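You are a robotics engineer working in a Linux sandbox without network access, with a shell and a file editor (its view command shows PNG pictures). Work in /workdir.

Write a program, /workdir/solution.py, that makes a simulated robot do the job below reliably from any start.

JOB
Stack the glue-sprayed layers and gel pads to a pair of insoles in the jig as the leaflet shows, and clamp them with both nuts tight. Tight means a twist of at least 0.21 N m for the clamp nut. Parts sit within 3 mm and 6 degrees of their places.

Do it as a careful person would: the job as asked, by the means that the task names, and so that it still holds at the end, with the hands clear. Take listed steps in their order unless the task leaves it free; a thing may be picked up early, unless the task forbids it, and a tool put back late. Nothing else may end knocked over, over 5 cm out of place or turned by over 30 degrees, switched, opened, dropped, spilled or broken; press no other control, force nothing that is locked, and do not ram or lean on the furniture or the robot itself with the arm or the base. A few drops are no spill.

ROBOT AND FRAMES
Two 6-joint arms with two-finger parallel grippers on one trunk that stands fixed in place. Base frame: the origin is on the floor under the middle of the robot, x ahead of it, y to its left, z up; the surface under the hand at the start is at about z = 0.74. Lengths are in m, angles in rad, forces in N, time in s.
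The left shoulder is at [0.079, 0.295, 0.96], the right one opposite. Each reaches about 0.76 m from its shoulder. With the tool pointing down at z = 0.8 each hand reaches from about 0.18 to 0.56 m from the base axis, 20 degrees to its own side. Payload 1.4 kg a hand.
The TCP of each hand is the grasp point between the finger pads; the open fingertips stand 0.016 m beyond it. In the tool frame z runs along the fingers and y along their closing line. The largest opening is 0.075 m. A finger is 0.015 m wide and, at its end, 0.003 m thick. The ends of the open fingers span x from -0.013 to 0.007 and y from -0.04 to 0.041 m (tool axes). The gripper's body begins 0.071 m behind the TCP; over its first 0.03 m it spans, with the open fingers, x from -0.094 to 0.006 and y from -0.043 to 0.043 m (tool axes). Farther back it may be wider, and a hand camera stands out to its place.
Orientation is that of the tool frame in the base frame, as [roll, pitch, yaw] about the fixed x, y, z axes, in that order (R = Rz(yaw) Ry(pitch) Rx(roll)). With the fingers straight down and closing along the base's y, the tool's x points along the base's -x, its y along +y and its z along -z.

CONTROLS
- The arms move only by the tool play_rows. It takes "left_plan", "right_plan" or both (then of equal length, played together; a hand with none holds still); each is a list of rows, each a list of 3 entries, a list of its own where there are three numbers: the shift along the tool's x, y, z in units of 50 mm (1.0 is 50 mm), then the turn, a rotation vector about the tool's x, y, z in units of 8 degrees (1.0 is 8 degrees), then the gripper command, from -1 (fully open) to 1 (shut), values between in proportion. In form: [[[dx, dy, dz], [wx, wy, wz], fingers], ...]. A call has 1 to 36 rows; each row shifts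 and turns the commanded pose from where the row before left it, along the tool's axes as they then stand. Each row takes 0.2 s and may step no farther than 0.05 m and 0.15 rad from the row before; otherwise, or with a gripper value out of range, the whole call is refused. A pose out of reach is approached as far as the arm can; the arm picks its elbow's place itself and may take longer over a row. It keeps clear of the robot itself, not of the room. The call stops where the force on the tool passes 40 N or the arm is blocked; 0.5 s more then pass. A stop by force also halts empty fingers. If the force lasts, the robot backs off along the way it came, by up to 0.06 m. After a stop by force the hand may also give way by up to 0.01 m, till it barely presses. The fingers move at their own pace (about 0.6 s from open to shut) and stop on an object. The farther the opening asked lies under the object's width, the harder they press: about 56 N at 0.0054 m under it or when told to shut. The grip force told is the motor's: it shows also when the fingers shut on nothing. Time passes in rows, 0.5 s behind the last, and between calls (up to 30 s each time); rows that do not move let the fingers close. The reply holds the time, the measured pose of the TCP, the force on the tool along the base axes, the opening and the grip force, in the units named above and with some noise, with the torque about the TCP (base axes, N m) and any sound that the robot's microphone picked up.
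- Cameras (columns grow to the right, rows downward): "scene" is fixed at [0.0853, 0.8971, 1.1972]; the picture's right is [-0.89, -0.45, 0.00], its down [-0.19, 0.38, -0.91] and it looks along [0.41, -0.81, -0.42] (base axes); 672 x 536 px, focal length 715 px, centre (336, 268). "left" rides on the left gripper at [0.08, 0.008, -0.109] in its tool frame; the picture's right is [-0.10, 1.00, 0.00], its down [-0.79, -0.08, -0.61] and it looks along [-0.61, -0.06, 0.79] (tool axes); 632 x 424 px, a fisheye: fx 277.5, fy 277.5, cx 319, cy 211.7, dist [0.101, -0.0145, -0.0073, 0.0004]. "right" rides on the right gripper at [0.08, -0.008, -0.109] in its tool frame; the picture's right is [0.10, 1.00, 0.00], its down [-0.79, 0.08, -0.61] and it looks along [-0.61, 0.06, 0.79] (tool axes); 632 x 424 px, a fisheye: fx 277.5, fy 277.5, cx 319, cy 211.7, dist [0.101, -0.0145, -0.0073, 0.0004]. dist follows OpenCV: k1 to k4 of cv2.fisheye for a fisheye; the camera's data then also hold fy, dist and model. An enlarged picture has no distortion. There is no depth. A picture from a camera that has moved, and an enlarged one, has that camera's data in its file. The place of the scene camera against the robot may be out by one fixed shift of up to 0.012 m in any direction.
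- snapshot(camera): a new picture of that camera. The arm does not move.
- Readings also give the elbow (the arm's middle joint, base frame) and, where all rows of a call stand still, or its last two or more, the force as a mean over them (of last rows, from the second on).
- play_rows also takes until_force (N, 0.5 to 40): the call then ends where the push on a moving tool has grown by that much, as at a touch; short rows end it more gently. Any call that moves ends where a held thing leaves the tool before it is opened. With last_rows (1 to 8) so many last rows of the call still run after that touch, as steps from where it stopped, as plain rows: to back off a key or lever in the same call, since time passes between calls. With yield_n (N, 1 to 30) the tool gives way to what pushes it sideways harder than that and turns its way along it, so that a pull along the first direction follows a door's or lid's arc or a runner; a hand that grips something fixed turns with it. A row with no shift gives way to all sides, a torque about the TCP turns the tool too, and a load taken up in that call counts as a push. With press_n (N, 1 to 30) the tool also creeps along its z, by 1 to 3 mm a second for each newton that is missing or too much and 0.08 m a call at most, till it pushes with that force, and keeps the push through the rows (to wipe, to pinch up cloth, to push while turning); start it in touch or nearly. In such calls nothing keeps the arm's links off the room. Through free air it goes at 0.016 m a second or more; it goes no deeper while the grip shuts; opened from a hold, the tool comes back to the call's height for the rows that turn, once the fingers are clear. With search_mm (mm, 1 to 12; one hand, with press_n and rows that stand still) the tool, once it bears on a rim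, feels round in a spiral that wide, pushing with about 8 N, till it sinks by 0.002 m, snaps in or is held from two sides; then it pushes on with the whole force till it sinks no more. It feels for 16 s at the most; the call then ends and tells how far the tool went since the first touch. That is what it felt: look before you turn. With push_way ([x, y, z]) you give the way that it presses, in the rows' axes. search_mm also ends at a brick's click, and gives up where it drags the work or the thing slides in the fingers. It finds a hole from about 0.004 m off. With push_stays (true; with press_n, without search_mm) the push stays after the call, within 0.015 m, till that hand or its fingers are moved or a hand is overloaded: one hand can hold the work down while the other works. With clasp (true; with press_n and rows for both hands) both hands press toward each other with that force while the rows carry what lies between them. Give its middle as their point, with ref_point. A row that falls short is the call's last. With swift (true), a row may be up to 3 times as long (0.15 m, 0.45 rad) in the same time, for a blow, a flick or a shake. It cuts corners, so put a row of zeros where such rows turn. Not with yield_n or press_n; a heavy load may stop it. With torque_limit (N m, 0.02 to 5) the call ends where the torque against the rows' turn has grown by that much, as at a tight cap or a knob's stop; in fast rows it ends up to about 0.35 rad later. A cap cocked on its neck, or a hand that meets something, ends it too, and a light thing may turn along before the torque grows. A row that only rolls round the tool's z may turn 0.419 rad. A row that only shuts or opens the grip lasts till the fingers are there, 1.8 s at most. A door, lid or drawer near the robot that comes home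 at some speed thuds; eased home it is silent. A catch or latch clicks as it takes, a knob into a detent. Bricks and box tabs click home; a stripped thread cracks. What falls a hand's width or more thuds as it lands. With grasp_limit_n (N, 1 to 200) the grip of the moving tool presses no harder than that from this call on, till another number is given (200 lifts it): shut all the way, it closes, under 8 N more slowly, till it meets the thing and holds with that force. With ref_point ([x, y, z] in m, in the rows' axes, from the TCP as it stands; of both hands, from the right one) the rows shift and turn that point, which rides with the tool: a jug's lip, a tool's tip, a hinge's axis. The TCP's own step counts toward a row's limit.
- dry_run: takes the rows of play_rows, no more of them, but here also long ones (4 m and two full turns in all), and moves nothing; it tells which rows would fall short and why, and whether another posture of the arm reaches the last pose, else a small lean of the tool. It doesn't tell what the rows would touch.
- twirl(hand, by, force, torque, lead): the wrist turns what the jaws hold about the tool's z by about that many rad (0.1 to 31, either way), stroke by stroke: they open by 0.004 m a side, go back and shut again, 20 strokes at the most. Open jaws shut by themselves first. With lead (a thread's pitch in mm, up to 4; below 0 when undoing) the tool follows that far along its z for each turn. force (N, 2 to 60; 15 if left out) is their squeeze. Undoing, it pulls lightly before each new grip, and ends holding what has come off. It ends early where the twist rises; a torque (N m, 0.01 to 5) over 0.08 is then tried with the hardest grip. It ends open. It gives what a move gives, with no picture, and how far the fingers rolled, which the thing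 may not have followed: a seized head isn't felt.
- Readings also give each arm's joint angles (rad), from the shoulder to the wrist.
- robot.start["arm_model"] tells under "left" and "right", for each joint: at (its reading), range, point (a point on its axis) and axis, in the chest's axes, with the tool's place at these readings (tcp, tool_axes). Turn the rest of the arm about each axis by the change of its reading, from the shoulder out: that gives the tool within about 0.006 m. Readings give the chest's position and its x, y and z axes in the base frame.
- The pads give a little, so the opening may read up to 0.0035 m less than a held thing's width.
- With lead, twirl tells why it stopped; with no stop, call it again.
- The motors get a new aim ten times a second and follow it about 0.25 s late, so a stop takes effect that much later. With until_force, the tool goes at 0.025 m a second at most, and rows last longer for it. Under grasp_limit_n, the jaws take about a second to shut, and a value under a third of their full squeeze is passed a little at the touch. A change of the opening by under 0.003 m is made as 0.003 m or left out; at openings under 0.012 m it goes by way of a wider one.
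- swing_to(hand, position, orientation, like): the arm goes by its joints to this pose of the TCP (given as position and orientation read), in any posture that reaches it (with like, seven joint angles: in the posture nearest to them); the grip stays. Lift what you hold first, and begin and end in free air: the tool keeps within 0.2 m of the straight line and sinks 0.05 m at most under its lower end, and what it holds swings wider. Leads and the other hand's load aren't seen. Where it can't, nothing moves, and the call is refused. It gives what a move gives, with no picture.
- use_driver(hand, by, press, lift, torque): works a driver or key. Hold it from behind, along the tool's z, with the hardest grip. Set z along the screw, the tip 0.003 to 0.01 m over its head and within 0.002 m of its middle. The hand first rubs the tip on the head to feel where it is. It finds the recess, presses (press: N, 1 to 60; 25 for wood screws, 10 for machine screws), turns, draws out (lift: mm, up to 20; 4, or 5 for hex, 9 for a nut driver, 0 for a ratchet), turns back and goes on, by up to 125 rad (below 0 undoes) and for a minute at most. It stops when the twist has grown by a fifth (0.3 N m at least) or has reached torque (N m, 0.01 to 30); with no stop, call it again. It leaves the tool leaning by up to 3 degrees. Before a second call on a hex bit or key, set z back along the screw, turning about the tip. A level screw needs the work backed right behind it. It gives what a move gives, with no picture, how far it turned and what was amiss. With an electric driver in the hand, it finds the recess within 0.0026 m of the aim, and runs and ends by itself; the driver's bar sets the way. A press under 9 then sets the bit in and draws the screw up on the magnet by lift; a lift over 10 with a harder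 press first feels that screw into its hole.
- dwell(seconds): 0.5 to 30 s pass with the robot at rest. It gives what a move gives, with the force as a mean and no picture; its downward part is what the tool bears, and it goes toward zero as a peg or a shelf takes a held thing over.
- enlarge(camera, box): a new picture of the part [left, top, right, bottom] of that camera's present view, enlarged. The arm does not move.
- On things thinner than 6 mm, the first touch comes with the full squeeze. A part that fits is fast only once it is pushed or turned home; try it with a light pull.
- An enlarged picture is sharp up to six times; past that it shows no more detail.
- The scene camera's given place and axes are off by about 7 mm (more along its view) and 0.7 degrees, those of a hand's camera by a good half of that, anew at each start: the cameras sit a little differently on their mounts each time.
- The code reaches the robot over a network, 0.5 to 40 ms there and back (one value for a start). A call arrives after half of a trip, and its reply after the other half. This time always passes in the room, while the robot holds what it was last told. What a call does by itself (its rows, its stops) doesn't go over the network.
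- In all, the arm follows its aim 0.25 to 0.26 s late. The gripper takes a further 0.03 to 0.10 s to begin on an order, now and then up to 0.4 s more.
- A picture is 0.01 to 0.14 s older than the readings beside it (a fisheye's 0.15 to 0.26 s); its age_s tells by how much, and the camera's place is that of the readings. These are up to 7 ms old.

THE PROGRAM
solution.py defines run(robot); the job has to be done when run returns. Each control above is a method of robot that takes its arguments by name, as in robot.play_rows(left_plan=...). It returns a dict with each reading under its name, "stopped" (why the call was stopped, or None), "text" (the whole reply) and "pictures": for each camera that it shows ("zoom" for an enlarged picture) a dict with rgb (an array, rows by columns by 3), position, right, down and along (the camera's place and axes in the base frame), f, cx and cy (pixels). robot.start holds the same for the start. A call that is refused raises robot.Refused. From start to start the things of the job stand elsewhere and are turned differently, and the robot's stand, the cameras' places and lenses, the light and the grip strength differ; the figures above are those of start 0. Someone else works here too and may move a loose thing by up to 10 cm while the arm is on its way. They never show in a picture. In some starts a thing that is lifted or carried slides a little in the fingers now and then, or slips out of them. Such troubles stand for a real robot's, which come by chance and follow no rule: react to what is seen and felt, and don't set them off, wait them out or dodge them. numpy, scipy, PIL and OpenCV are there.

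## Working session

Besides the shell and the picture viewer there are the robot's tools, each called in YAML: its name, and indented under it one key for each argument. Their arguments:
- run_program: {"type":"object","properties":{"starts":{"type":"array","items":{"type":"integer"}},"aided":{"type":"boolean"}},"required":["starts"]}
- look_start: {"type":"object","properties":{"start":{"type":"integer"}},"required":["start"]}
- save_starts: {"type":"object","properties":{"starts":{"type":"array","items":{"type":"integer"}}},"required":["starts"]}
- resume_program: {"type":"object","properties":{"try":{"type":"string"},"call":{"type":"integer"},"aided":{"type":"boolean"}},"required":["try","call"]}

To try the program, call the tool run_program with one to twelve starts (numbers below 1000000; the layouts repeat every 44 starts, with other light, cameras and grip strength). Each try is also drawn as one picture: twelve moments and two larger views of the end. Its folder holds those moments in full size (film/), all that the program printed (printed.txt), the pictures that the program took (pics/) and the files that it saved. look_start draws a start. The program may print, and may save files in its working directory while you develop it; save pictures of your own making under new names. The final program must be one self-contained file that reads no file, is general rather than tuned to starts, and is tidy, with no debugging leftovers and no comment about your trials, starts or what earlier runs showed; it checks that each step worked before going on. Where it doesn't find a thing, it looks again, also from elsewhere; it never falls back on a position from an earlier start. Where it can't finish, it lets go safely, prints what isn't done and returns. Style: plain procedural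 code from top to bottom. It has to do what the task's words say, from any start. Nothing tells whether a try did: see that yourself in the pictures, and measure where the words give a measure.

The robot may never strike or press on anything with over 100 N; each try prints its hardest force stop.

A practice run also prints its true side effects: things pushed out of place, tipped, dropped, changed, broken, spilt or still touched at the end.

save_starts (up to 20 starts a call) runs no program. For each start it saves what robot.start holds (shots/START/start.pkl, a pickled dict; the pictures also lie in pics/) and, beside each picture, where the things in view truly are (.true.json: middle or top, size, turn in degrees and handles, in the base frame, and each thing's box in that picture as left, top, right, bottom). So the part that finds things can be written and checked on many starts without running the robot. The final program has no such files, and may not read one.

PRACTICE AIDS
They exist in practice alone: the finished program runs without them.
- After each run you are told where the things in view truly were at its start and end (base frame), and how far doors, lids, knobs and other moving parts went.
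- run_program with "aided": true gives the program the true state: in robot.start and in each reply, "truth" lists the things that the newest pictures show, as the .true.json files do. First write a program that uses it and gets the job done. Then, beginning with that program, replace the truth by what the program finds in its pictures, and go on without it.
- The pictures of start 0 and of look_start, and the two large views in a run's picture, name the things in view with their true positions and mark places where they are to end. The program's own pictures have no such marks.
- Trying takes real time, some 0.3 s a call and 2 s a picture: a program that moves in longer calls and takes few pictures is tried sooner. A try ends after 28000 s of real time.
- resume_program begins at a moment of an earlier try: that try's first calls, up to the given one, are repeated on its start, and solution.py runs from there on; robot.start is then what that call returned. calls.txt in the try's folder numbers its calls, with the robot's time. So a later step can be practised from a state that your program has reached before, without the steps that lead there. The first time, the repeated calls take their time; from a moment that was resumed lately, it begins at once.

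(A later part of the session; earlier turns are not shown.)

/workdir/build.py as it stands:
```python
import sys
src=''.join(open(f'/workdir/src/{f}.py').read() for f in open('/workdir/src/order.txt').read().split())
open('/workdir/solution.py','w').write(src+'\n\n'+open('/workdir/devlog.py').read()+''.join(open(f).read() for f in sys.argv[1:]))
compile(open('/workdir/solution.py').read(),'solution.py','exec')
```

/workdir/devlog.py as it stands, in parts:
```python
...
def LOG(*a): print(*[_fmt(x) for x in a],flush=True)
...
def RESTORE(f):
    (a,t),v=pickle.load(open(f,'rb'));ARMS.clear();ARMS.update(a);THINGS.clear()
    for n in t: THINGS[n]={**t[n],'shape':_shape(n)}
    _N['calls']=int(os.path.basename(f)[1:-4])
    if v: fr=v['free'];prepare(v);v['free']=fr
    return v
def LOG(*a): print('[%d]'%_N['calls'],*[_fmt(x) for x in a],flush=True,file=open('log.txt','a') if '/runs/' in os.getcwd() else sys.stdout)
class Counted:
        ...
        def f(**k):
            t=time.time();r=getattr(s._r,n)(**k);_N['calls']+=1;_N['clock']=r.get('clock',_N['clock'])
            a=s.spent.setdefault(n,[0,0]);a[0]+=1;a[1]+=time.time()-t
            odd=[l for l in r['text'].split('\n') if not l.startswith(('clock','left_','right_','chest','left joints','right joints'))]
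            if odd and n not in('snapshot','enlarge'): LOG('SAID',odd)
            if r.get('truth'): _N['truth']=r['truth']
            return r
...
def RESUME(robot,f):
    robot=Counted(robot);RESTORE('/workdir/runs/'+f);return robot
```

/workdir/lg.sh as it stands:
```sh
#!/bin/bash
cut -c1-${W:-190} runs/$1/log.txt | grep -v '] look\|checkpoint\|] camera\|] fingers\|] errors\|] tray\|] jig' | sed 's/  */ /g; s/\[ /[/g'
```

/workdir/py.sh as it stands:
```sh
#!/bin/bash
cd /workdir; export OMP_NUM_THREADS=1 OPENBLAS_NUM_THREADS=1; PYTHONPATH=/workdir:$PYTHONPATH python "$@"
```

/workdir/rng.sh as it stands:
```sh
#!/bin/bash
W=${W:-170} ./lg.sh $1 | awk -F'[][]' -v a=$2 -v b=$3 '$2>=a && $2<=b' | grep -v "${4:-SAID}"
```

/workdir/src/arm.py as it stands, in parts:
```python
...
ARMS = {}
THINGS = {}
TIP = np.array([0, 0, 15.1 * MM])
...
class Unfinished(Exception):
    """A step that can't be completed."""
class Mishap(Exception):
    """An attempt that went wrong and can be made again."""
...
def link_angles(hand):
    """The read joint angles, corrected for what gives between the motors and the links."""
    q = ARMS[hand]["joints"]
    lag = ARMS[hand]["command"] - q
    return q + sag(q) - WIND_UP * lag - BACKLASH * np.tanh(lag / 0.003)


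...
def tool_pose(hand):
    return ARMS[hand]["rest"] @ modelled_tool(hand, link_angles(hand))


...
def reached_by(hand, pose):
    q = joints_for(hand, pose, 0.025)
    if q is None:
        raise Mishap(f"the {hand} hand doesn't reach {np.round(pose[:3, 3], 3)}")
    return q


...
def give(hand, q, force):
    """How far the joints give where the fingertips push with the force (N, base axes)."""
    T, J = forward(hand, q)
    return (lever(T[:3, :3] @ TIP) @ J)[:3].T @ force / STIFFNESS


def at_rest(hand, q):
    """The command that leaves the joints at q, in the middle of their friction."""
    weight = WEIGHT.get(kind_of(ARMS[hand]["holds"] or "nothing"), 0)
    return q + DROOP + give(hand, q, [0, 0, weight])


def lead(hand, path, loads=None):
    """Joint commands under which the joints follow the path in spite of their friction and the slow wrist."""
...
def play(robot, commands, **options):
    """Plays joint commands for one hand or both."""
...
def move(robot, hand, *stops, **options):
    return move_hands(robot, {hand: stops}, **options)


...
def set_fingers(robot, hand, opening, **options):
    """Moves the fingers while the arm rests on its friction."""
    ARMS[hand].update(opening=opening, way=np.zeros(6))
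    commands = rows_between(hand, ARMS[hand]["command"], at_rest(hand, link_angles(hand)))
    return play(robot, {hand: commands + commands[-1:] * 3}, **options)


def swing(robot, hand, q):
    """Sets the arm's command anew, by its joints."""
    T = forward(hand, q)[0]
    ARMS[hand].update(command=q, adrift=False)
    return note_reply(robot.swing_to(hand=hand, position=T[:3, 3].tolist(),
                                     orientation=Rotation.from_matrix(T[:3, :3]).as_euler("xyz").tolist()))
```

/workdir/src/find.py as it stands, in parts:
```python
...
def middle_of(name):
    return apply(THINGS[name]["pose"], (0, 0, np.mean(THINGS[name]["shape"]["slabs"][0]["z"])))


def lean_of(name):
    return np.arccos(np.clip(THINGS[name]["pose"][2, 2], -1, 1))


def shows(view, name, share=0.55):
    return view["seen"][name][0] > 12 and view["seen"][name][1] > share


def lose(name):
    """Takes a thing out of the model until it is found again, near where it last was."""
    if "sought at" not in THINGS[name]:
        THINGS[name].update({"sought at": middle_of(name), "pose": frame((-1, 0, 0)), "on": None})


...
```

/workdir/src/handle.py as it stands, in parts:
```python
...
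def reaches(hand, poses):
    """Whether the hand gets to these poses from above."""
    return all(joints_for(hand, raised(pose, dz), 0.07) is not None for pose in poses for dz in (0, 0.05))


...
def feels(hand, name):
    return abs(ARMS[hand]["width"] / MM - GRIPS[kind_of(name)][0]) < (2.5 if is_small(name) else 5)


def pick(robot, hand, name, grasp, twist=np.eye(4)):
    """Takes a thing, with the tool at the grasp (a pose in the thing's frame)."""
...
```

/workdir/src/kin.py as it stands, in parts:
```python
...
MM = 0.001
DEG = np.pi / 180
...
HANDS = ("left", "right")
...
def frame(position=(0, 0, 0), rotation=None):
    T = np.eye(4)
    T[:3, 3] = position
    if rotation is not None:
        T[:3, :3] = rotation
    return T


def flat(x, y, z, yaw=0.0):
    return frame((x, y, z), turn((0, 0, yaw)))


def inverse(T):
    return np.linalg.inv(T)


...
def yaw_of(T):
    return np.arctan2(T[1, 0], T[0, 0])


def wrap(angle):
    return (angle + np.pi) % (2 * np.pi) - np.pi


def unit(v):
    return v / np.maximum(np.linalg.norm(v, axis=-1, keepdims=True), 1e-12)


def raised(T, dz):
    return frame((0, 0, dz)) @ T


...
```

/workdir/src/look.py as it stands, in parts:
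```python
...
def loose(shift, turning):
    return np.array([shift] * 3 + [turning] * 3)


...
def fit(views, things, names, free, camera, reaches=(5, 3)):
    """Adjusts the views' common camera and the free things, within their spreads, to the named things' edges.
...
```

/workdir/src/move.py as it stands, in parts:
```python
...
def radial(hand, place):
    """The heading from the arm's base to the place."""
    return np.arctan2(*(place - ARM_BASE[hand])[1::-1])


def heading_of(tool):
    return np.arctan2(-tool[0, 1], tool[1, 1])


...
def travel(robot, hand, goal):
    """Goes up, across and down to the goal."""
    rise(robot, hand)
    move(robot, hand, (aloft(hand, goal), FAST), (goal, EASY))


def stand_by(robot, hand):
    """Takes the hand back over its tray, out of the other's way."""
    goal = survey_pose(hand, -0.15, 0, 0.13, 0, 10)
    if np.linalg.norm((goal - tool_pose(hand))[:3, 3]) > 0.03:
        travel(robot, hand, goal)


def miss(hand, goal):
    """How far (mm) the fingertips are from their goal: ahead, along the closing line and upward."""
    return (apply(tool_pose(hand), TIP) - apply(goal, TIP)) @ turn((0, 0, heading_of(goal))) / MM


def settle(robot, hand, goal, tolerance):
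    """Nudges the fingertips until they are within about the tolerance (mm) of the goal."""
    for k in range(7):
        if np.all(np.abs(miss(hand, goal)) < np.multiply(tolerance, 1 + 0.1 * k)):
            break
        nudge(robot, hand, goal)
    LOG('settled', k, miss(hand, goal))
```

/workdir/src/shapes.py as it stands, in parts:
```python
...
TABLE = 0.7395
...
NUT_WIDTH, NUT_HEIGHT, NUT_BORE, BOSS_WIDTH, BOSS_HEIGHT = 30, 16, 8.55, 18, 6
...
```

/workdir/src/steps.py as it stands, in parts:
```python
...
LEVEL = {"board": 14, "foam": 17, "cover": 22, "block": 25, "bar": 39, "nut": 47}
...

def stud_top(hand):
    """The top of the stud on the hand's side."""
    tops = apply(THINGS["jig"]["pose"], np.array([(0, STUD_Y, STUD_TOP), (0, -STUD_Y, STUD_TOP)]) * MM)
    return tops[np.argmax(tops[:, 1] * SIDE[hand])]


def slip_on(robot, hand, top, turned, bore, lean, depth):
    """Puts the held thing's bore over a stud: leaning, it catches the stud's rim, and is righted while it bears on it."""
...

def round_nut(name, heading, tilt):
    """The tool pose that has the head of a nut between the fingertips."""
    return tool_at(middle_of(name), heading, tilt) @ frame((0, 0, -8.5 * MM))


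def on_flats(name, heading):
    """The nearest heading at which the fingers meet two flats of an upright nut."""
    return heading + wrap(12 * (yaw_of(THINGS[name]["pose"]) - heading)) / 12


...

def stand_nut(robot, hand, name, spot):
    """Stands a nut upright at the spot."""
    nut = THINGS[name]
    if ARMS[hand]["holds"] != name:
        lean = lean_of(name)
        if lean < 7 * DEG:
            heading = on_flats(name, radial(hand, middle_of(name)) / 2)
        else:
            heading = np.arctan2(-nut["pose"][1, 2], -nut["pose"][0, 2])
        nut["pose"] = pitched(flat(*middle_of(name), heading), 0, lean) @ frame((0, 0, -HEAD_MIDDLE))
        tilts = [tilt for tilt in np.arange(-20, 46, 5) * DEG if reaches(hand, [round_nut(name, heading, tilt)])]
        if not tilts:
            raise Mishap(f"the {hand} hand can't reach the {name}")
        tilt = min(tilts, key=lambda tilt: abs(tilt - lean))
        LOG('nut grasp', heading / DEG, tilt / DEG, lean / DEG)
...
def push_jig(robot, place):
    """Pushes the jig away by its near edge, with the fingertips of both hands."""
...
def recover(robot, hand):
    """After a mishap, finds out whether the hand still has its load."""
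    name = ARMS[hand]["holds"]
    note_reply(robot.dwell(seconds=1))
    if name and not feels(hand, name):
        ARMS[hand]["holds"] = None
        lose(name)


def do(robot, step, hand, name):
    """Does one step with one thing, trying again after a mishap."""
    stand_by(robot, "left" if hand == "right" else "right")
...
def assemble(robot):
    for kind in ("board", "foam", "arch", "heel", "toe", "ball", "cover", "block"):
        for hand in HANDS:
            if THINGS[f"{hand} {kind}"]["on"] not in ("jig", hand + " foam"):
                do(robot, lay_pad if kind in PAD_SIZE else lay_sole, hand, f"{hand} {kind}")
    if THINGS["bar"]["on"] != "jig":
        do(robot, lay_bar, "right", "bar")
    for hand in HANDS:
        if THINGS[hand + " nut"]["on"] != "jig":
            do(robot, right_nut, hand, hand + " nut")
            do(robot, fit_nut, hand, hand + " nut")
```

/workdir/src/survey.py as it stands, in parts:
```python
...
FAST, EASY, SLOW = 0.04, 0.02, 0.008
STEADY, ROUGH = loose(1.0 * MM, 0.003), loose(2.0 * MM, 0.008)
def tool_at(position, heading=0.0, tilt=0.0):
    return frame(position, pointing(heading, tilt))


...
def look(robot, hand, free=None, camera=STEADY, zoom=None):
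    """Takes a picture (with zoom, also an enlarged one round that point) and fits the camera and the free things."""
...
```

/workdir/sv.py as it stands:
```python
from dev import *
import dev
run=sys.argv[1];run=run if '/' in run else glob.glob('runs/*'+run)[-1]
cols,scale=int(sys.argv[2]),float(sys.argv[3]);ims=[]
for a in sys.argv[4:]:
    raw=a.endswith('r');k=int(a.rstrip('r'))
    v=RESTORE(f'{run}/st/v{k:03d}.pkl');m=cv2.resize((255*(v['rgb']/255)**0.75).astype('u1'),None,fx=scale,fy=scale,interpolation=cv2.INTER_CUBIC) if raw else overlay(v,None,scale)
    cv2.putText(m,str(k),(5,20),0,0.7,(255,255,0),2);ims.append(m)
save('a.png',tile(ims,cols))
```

View /workdir/pics/a.png

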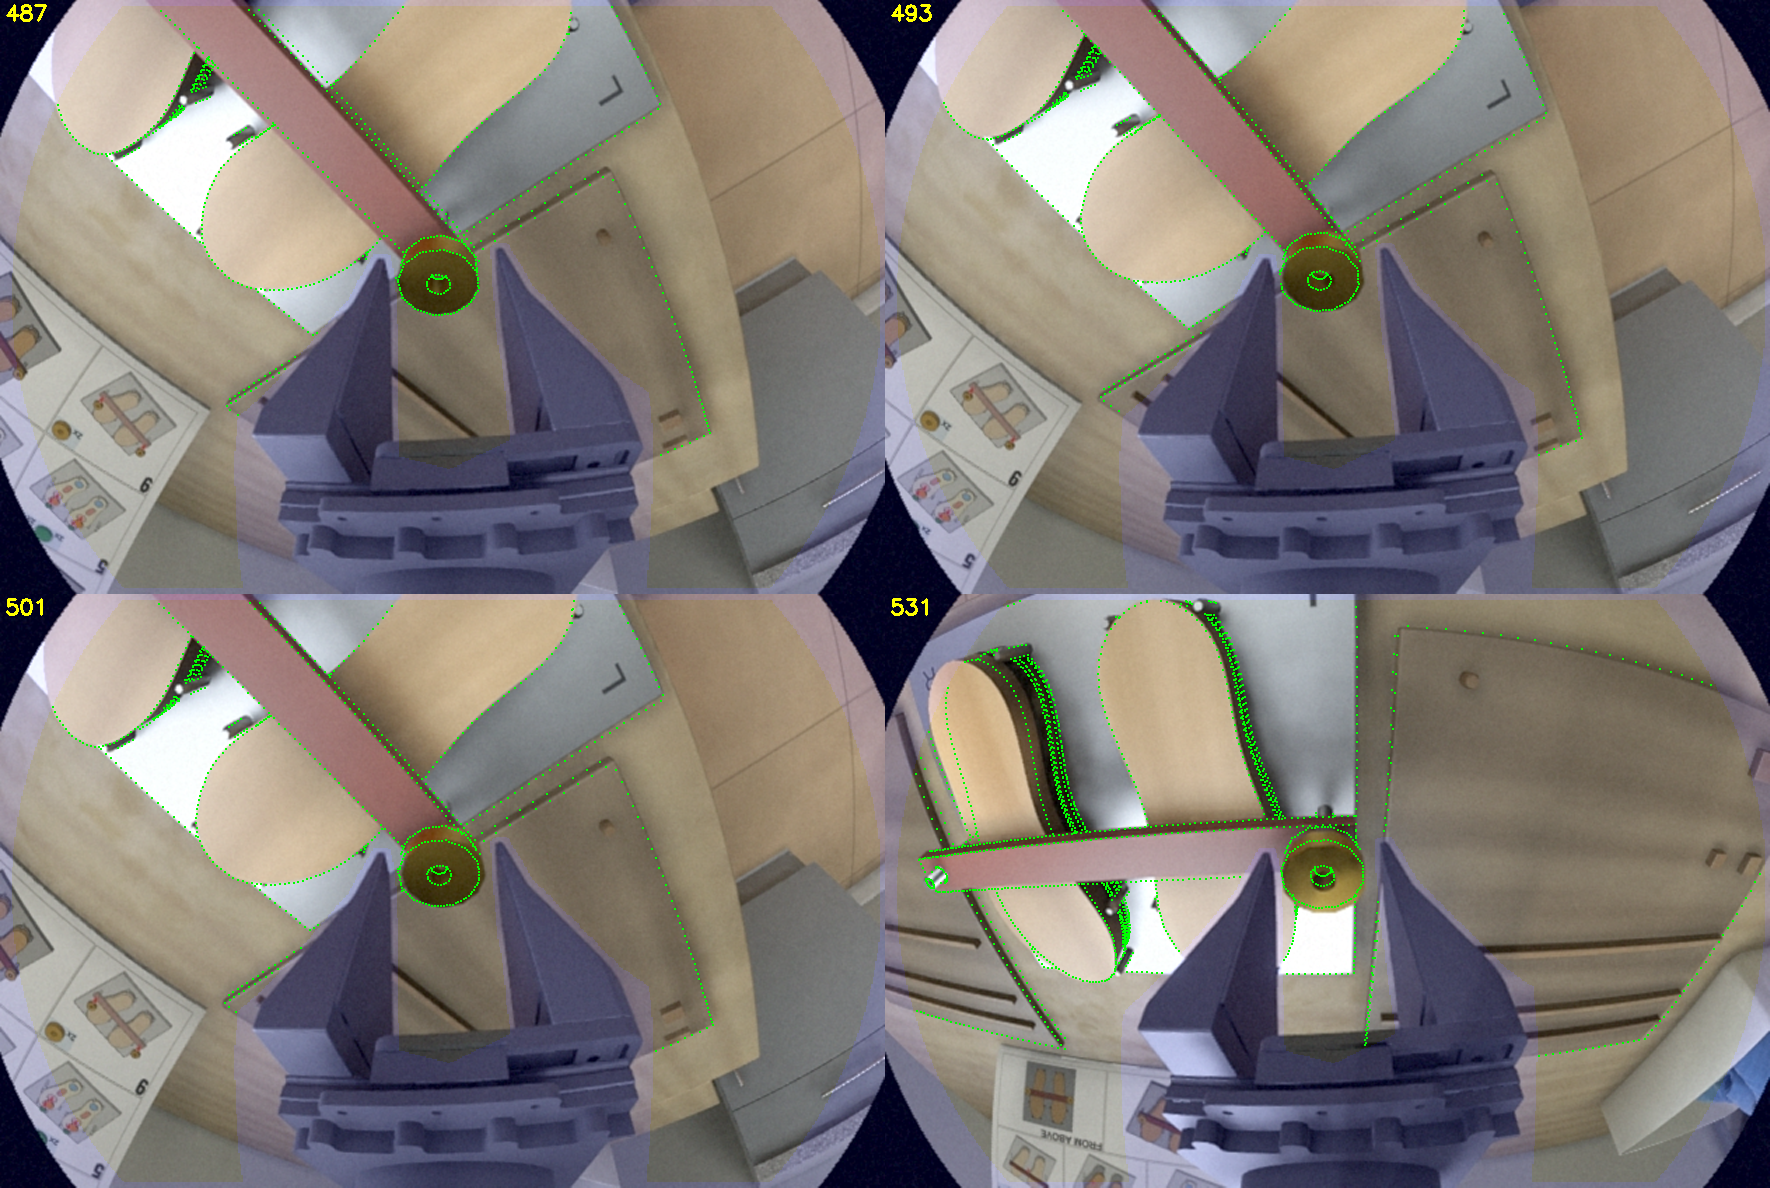

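```bash
cd /workdir && cat > /tmp/n.py <<'E'
from dev import *
import dev,re
for s in (3,22,15):
  L=open(f'runs/033_start{s}/log.txt').read().split('\n');out=[]
  for i,l in enumerate(L):
    if 'REGRIP' in l:
        j=i
        while '] look' not in L[j]: j-=1
        k=int(L[j][1:L[j].index(']')]);h=L[j].split()[2];n=h+' nut'
        v=RESTORE(f'runs/033_start{s}/st/v{k:03d}.pkl');z0=THINGS[n]['pose'][2,3]
        r=fit([v],THINGS,[n],{n:np.array([2e-3,2e-3,2e-3,1e-6,1e-6,0.1])},STEADY/100,(7,4,3,3))[0][n]
        p=middle_of(n);d=unit(p-v['pose'][:3,3]);t=(stud_top(h)-p)[:2]@d[:2]/(d[:2]@d[:2])
        out.append('%.1f/%.1f/%.1f(%.2f)'%((z0-TABLE)*1e3,(THINGS[n]['pose'][2,3]-TABLE)*1e3,(THINGS[n]['pose'][2,3]+t*d[2]-TABLE)*1e3,r[1]))
  print(s,' '.join(out[:36]))
E
./py.sh /tmp/n.py
```

```text
3 53.5/53.8/53.4(0.94) 54.1/55.1/54.1(0.93) 53.3/54.8/53.1(0.95) 53.2/56.3/53.4(0.93) 52.2/54.2/52.1(0.96) 52.0/53.3/51.9(0.97) 51.4/52.5/51.3(0.96) 51.7/53.7/51.7(0.93) 51.0/52.4/50.9(0.98) 51.4/52.9/51.4(0.95) 50.3/51.7/50.2(0.96) 49.9/51.0/49.7(0.96) 49.3/50.4/49.1(1.00) 49.2/50.7/49.1(0.89) 48.5/49.8/48.3(1.00) 48.5/49.5/48.5(0.96) 48.0/49.4/47.9(0.99) 47.2/48.7/47.1(0.99) 46.8/50.0/47.3(0.85) 46.4/48.0/46.3(0.98) 45.8/47.1/45.7(0.95) 45.4/46.4/45.3(0.93) 45.0/45.9/44.9(0.93) 45.6/46.3/45.8(0.90)
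22 55.1/55.9/55.0(0.88) 53.0/55.7/52.8(0.93) 52.8/55.6/53.1(0.91) 53.1/55.4/53.2(0.94) 53.1/55.6/53.3(0.93) 53.7/55.6/53.3(0.91) 54.3/55.1/54.4(0.90) 51.8/55.1/55.6(0.94) 54.1/54.2/54.2(0.92) 54.2/53.7/54.2(0.93) 53.6/53.2/53.7(0.92) 53.9/53.8/54.1(0.95) 53.2/53.3/53.1(0.93) 53.1/53.1/53.1(0.94) 52.9/53.2/52.8(0.96) 53.2/53.1/53.3(0.80) 53.2/53.0/53.2(0.94) 52.2/52.0/52.2(0.93) 51.9/51.7/52.0(0.90) 51.8/51.7/51.8(0.95) 51.7/51.1/51.9(0.94) 51.3/51.2/51.3(0.93) 51.3/50.8/51.5(0.92) 50.9/50.8/50.9(0.95) 50.7/50.9/50.9(0.80) 50.1/50.5/50.0(0.92) 50.2/49.9/50.3(0.91) 50.0/49.9/50.0(0.85) 49.2/48.9/49.2(0.86) 48.9/48.9/48.9(0.98) 49.1/49.1/49.2(0.89) 48.5/48.2/48.5(0.91) 48.9/48.6/48.9(0.91) 48.5/48.2/48.5(0.93) 48.0/48.0/48.1(0.92) 48.0/47.4/48.1(0.98)
15 
```

```bash
cd /workdir && python - <<'E'
s=open('src/steps.py').read()
a=s.index('def round_nut(');b=s.index('def stand_nut(')
new='''def round_nut(name, heading, tilt, depth=6.5):
    """The tool pose that has a nut's head between the fingers, their tips that far (mm) past its middle."""
    return tool_at(middle_of(name), heading, tilt) @ frame((0, 0, depth * MM) - TIP)


def stroke_range(hand):
    """A tilt, and the headings between which the hand can turn a nut on its stud at that tilt."""
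    top = stud_top(hand)
    ranges = []
    for tilt in np.arange(0, 34, 4) * DEG:
        ends = []
        for way in (-1, 1):
            headings = radial(hand, top) + way * np.arange(0, 100, 5) * DEG
            free = [reaches(hand, [tool_at(top + [0.004, 0, 0.003], heading, tilt)]) for heading in headings]
            ends.append(headings[max(np.argmin(free + [False]) - 1, 0)])
        ranges.append((ends[1] - ends[0] - 2 * tilt, tilt, *ends))
    return max(ranges)[1:]


def circle(robot, hand, name, heading, tilt, press=0, **options):
    """Takes the tool round the axis of a nut on its stud to the heading."""
    start = radial(hand, middle_of(name))
    start += wrap(heading_of(tool_pose(hand)) - start)
    headings = np.linspace(start, heading, int(abs(heading - start) / 0.13) + 2)[1:]
    path = [link_angles(hand)] + [reached_by(hand, round_nut(name, each, tilt, 3)) for each in headings]
    return play(robot, {hand: lead(hand, path, [give(hand, q, [0, 0, -press]) for q in path])}, **options)


def nut_height(robot, hand, name):
    """Looks at a nut on its stud; returns its height (mm) over the table."""
    nut = THINGS[name]
    nut["pose"] = flat(*stud_top(hand)[:2], nut["pose"][2, 3])
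    free = {name: np.array([2 * MM] * 3 + [1e-6, 1e-6, 0.2]), "bar": loose(1 * MM, 0.01)}
    view = look(robot, hand, free, ROUGH)
    LOG('NUT', view["seen"][name], (nut["pose"][:3, 3] - [*stud_top(hand)[:2], TABLE]) * 1000, THINGS["jig"]["pose"][:2, 3] * 1000, yaw_of(THINGS["jig"]["pose"]) / DEG, lean_of("bar") / DEG)
    if not shows(view, name, 0.5):
        lose(name)
        raise Mishap(f"the {name} isn't on its stud")
    return (nut["pose"][2, 3] - TABLE) / MM


def grip_nut(robot, hand, name, heading, tilt, squeeze):
    settle(robot, hand, round_nut(name, heading, tilt, 3), (2.5, 3, 2))
    set_fingers(robot, hand, 0, grasp_limit_n=squeeze)
    if not feels(hand, name):
        raise Mishap(f"the fingers missed the {name} on its stud")


def stroke(robot, hand, name, heading, tilt):
    """Turns the gripped nut on to the heading and lets go; returns whether it ran freely."""
    try:
        reply = circle(robot, hand, name, heading, tilt, press=2, torque_limit=0.3)
        LOG('stroke', ARMS[hand]["width"] * 1000, np.array(reply[hand + "_force"]), reply[hand + "_moment"][2], miss(hand, round_nut(name, heading, tilt, 3)))
    except Mishap:
        set_fingers(robot, hand, 0.048)
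        swing(robot, hand, at_rest(hand, link_angles(hand)))
        return False
    set_fingers(robot, hand, 0.048)
    return True


def is_tight(robot, hand, name, heading, tilt):
    """Turns a nut on in small steps with the hardest grip; returns whether it bears the full twist."""
    grip_nut(robot, hand, name, heading, tilt, 200)
    twists = []
    for k in range(24):
        here, there = [reached_by(hand, round_nut(name, heading - 0.03 * step, tilt, 3)) for step in (k, k + 1)]
        twist = play(robot, {hand: [ARMS[hand]["command"] + there - here] * 2})[hand + "_moment"][2]
        twists.append(twist)
        if twist > FULL_TWIST or (k > 6 and twist < 0.18):
            break
    LOG('TWISTS', twists)
    set_fingers(robot, hand, 0.048)
    return twist > FULL_TWIST


def run_down(robot, hand, name, height):
    """Turns a nut down its stud, stroke by stroke, to the height (mm) or until it is tight."""
    tilt, low, high = stroke_range(hand)
    free = not THINGS[name].get("tight")
    for count in range(45):
        heading = high if free else (low + 2 * high) / 3
        circle(robot, hand, name, heading, tilt)
        if count % 2 == 0 or not free:
            reached = nut_height(robot, hand, name)
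            if reached < height:
                return
        if not free and is_tight(robot, hand, name, heading, tilt):
            if reached > LEVEL["nut"] + 3:
                raise Unfinished(f"the {name} jams on its stud")
            THINGS[name]["tight"] = True
            return
        grip_nut(robot, hand, name, heading, tilt, 30)
        free = stroke(robot, hand, name, low, tilt)
    raise Unfinished(f"the {name} doesn't come tight")


def start_nut(robot, hand, name):
    """Sets a nut on its stud and runs it down until it is just clear of the bar."""
    nut, (tilt, low, high) = THINGS[name], stroke_range(hand)
    if ARMS[hand]["holds"] != name:
        nut["pose"] = flat(*nut["pose"][:3, 3], radial(hand, middle_of(name)))
        pick(robot, hand, name, inverse(nut["pose"]) @ round_nut(name, yaw_of(nut["pose"]), tilt))
    slip_on(robot, hand, flat(*stud_top(hand), 0.35 * low + 0.65 * high), np.eye(4), NUT_BORE, 16, 8)
    nut.update(on="jig", pose=flat(*nut["pose"][:3, 3]))
    ARMS[hand]["holds"] = None
    stroke(robot, hand, name, low, tilt)
    run_down(robot, hand, name, LEVEL["nut"] + 4)


def tighten_nut(robot, hand, name):
    tilt, low, high = stroke_range(hand)
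    ARMS[hand]["opening"] = 0.048
    travel(robot, hand, raised(round_nut(name, (low + 2 * high) / 3, tilt), 0.02))
    nut_height(robot, hand, name)
    move(robot, hand, (round_nut(name, (low + 2 * high) / 3, tilt, 3), SLOW))
    run_down(robot, hand, name, 0)


'''
s=s[:a]+new+s[b:]
s=s.replace('heading = on_flats(name, radial(hand, middle_of(name)) / 2)','heading = radial(hand, middle_of(name)) / 2')
s=s.replace('''            do(robot, fit_nut, hand, hand + " nut")
''','''            do(robot, start_nut, hand, hand + " nut")
    for hand in ("right", "left", "right"):
        do(robot, tighten_nut, hand, hand + " nut")
''')
s=s.replace('''def stud_top(hand):''','''# The twist (N m) at which a nut counts as tight; the wrist's friction makes up 0.1 to 0.15 of the reading.
FULL_TWIST = 0.62


def stud_top(hand):''')
s=s.replace('''        ARMS[hand]["holds"] = None
        lose(name)

''','''        ARMS[hand]["holds"] = None
        lose(name)
    if not ARMS[hand]["holds"]:
        set_fingers(robot, hand, min(ARMS[hand]["width"] + 0.015, 0.075))

''')
open('src/steps.py','w').write(s)
E
cat > exp/n2.py <<'E'
def run(robot):
    robot=RESUME(robot,'035_start22/st/c395.pkl')
    try:
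        assemble(robot)
        push_jig(robot,np.array([0.595,THINGS['jig']['pose'][1,3],TABLE]))
        for h in HANDS: stand_by(robot,h)
    except (Unfinished,Mishap) as e:
        print('UNFINISHED',e);LOG('UNFINISHED',e)
E
python build.py exp/n2.py
```

```text
(no output)
```

resume_program:
  try: "035_start22"
  call: 395

```text
start 22: the program ran to its end; ended at 1015 s after 114 calls; force stops 0; side effects: layup bar is still touched; picture: runs/036_start22/film.png
truly, at the start (base frame, m): lay-up jig middle [0.595, 0.01, 0.772], turned -90.0 degrees; left-foot fibre board middle [0.627, 0.209, 0.758], turned -91.0 degrees; left-foot cut-out foam layer middle [0.629, 0.309, 0.759], turned -91.0 degrees; left-foot top cover middle [0.63, 0.409, 0.758], turned -91.0 degrees; left-foot press block middle [0.465, 0.256, 0.756], turned -1.0 degrees; heel gel pad middle [0.502, 0.43, 0.758], turned -91.0 degrees; arch gel pad middle [0.434, 0.441, 0.758], turned -91.0 degrees; ball gel pad middle [0.429, 0.391, 0.758], turned -91.0 degrees; toe gel pad middle [0.498, 0.383, 0.758], turned -91.0 degrees; right-foot fibre board middle [0.617, -0.212, 0.758], turned -95.0 degrees; right-foot cut-out foam layer middle [0.609, -0.312, 0.759], turned -95.0 degrees; right-foot top cover middle [0.601, -0.412, 0.758], turned -95.0 degrees; right-foot press block middle [0.452, -0.244, 0.756], turned 175.0 degrees; heel gel pad middle [0.472, -0.42, 0.758], turned -95.0 degrees; arch gel pad middle [0.403, -0.425, 0.758], turned -95.0 degrees; ball gel pad middle [0.402, -0.375, 0.758], turned -95.0 degrees
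truly, at the end (base frame, m): lay-up jig middle [0.473, 0.017, 0.772], turned -90.0 degrees; left-foot fibre board middle [0.472, 0.069, 0.755], turned -90.0 degrees; left-foot cut-out foam layer middle [0.472, 0.07, 0.759], turned -89.0 degrees; left-foot top cover middle [0.473, 0.07, 0.763], turned -89.0 degrees; left-foot press block middle [0.474, 0.068, 0.772], turned -90.0 degrees; right-foot fibre board middle [0.473, -0.035, 0.755], turned -89.0 degrees; right-foot cut-out foam layer middle [0.473, -0.035, 0.759], turned -90.0 degrees; right-foot top cover middle [0.475, -0.036, 0.763], turned -89.0 degrees; right-foot press block middle [0.474, -0.036, 0.772], turned -89.0 degrees; arch gel pad middle [0.459, -0.035, 0.759], turned -89.0 degrees; ball gel pad middle [0.509, -0.036, 0.759], turned -92.0 degrees; toe gel pad middle [0.546, -0.034, 0.759], turned -90.0 degrees; clamp bar middle [0.479, 0.01, 0.807], turned -89.0 degrees; clamp nut middle [0.378, 0.274, 0.754], turned 93.0 degrees; clamp nut middle [0.395, -0.497, 0.748], turned -160.0 degrees; left-foot layer board middle [0.562, 0.304, 0.748], turned -91.0 degrees
Trying again: the bar isn't where it was
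Trying again: the bar isn't where it was
Trying again: the bar hasn't gone over the stud
Trying again: the bar hasn't gone over the stud
UNFINISHED the bar isn't in place
```

```bash
cd /workdir; W=150 ./lg.sh 036_start22 | grep -v 'BEFORE\|settled\|grasp\|GRIP\|hover\|LOAD'; grep checkp runs/036_start22/log.txt
```

```text
[407] DOWN left cover [0.0 -0.1 4.8 -0.2 -0.4 0.3] [27.4 26.2]
[410] PLACED left cover [-1.8 0.3 -0.0 0.0 -0.0 0.1] 210/0.83
[423] DOWN right cover [-0.0 -0.3 1.5 -0.6 0.4 0.3] [22.9 24.2]
[426] PLACED right cover [-0.5 -0.5 -0.0 -0.0 0.0 0.0] 211/0.84
[437] DOWN left block [-1.1 0.3 0.2 -0.7 0.2 0.1] [24.9 25.5]
[440] PLACED left block [-0.3 0.3 -0.0 0.0 0.0 -0.2] 211/0.93
[456] DOWN right block [-0.9 -0.6 2.3 -0.1 0.3 0.4] [26.9 27.7]
[459] PLACED right block [0.2 -0.4 0.0 -0.0 -0.0 0.3] 208/0.95
[461] MISHAP the bar isn't where it was
[466] seeds bar 0.23/[522 -555] 0.23/[496 -553] 0.21/[470 -553] 0.20/[546 -553]
[470] EXAMINE bar (0.31 0.21) [-8.9 -1.5 1.0] 0.88 611 0.83 [540 -556 3.0] lean 7.14 179.51
[472] MISHAP the bar isn't where it was
[477] seeds bar 0.24/[509 -554] 0.24/[537 -556] 0.22/[483 -554] 0.20/[459 -552]
[481] EXAMINE bar (0.31 0.23) [3.0 -2.1 6.4] 0.87 569 0.86 [540 -557 -2.4] lean 2.26 178.85
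[494] slip [-4.3 -0.4 -2.3 -9.2 -9.0 89.5]
[495] slip [3.3 -2.9 -0.3 -9.5 -9.7 89.5]
[496] slip [5.4 -1.2 -1.6 -0.2 -0.5 90.0]
[497] slip [4.7 -0.7 -2.9 -0.3 -1.1 89.7]
[497] MISHAP the bar hasn't gone over the stud
[505] slip [-3.1 0.9 -0.9 -9.3 -9.4 89.5]
[506] slip [4.1 -0.5 0.2 -9.6 -10.0 89.6]
[507] slip [4.8 -0.2 -1.3 -0.3 -0.6 90.2]
[508] slip [4.2 -0.2 -1.7 -0.3 -1.3 90.0]
[508] MISHAP the bar hasn't gone over the stud
[509] UNFINISHED the bar isn't in place
[410] === checkpoint left cover clock 800.60 real 273 cpu 2
[426] === checkpoint right cover clock 833.90 real 312 cpu 3
[440] === checkpoint left block clock 867.80 real 358 cpu 4
[459] === checkpoint right block clock 907.30 real 409 cpu 5
```

```bash
cd /workdir && W=170 ./rng.sh 036_start22 460 510 'seeds\|EXAM'; grep 'bar' runs/033_start22/log.txt | grep -v look | head -12 | cut -c1-170; ./py.sh sv.py 036_start22 2 1.4 461 472 $(grep 'LOAD bar' runs/036_start22/log.txt | sed 's/\[\([0-9]*\)\].*/\1/' | sed -n '2p;4p')
```

```text
[461] BEFORE bar 193/0.49
[461] MISHAP the bar isn't where it was
[470] grasp bar 18.00 0.00
[472] BEFORE bar 193/0.51
[472] MISHAP the bar isn't where it was
[481] grasp bar 18.00 0.00
[483] BEFORE bar 273/0.88
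[484] settled 0 [1.4 -1.6 1.5]
[485] GRIP bar 21.40
[488] LOAD bar 163/0.93 [1.2 0.5 0.8 0.0 0.2 0.0] 21.40
[490] LOAD bar 162/0.94 [-0.3 0.6 1.6 0.0 0.4 0.0] 21.40
[493] settled 3 [-0.1 1.4 0.5]
[494] slip [-4.3 -0.4 -2.3 -9.2 -9.0 89.5]
[495] slip [3.3 -2.9 -0.3 -9.5 -9.7 89.5]
[496] slip [5.4 -1.2 -1.6 -0.2 -0.5 90.0]
[497] slip [4.7 -0.7 -2.9 -0.3 -1.1 89.7]
[497] MISHAP the bar hasn't gone over the stud
[501] LOAD bar 128/0.81 [-0.4 0.4 0.4 0.0 1.1 0.0] 21.40
[503] LOAD bar 128/0.80 [-0.4 0.4 0.3 0.0 1.2 0.0] 21.40
[504] settled 1 [-0.2 1.1 -1.2]
[505] slip [-3.1 0.9 -0.9 -9.3 -9.4 89.5]
[506] slip [4.1 -0.5 0.2 -9.6 -10.0 89.6]
[507] slip [4.8 -0.2 -1.3 -0.3 -0.6 90.2]
[508] slip [4.2 -0.2 -1.7 -0.3 -1.3 90.0]
[508] MISHAP the bar hasn't gone over the stud
[509] UNFINISHED the bar isn't in place
[75] seeds bar 0.30/[448 -3.8] 0.27/[442 20.2] 0.27/[454 -27.8] 0.25/[460 -51.8]
[79] EXAMINE bar [0.33031895756721497, 0.31843486428260803] [-2.3 -1.7 -0.6] 0.52 689 0.55 [476 6.0 5.0] lean 23.06 103.70
[79] grasp bar 6.00 0.00
[81] BEFORE bar 267/0.48
[81] MISHAP the bar isn't where it was
[85] seeds bar 0.36/[448 -0.6] 0.33/[442 23.4] 0.31/[454 -24.6] 0.29/[436 47.4]
[89] EXAMINE bar [0.3280351758003235, 0.33986565470695496] [-1.2 -0.6 6.6] 0.91 646 0.94 [451 0.5 2.3] lean 13.99 -76.55
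[89] grasp bar 20.00 0.00
[91] BEFORE bar 188/0.57
[96] GRIP bar 0.00
[97] MISHAP the fingers missed the bar
[101] seeds bar 0.37/[439 -5.5] 0.34/[433 18.5] 0.31/[445 -29.5] 0.30/[429 42.5]
```

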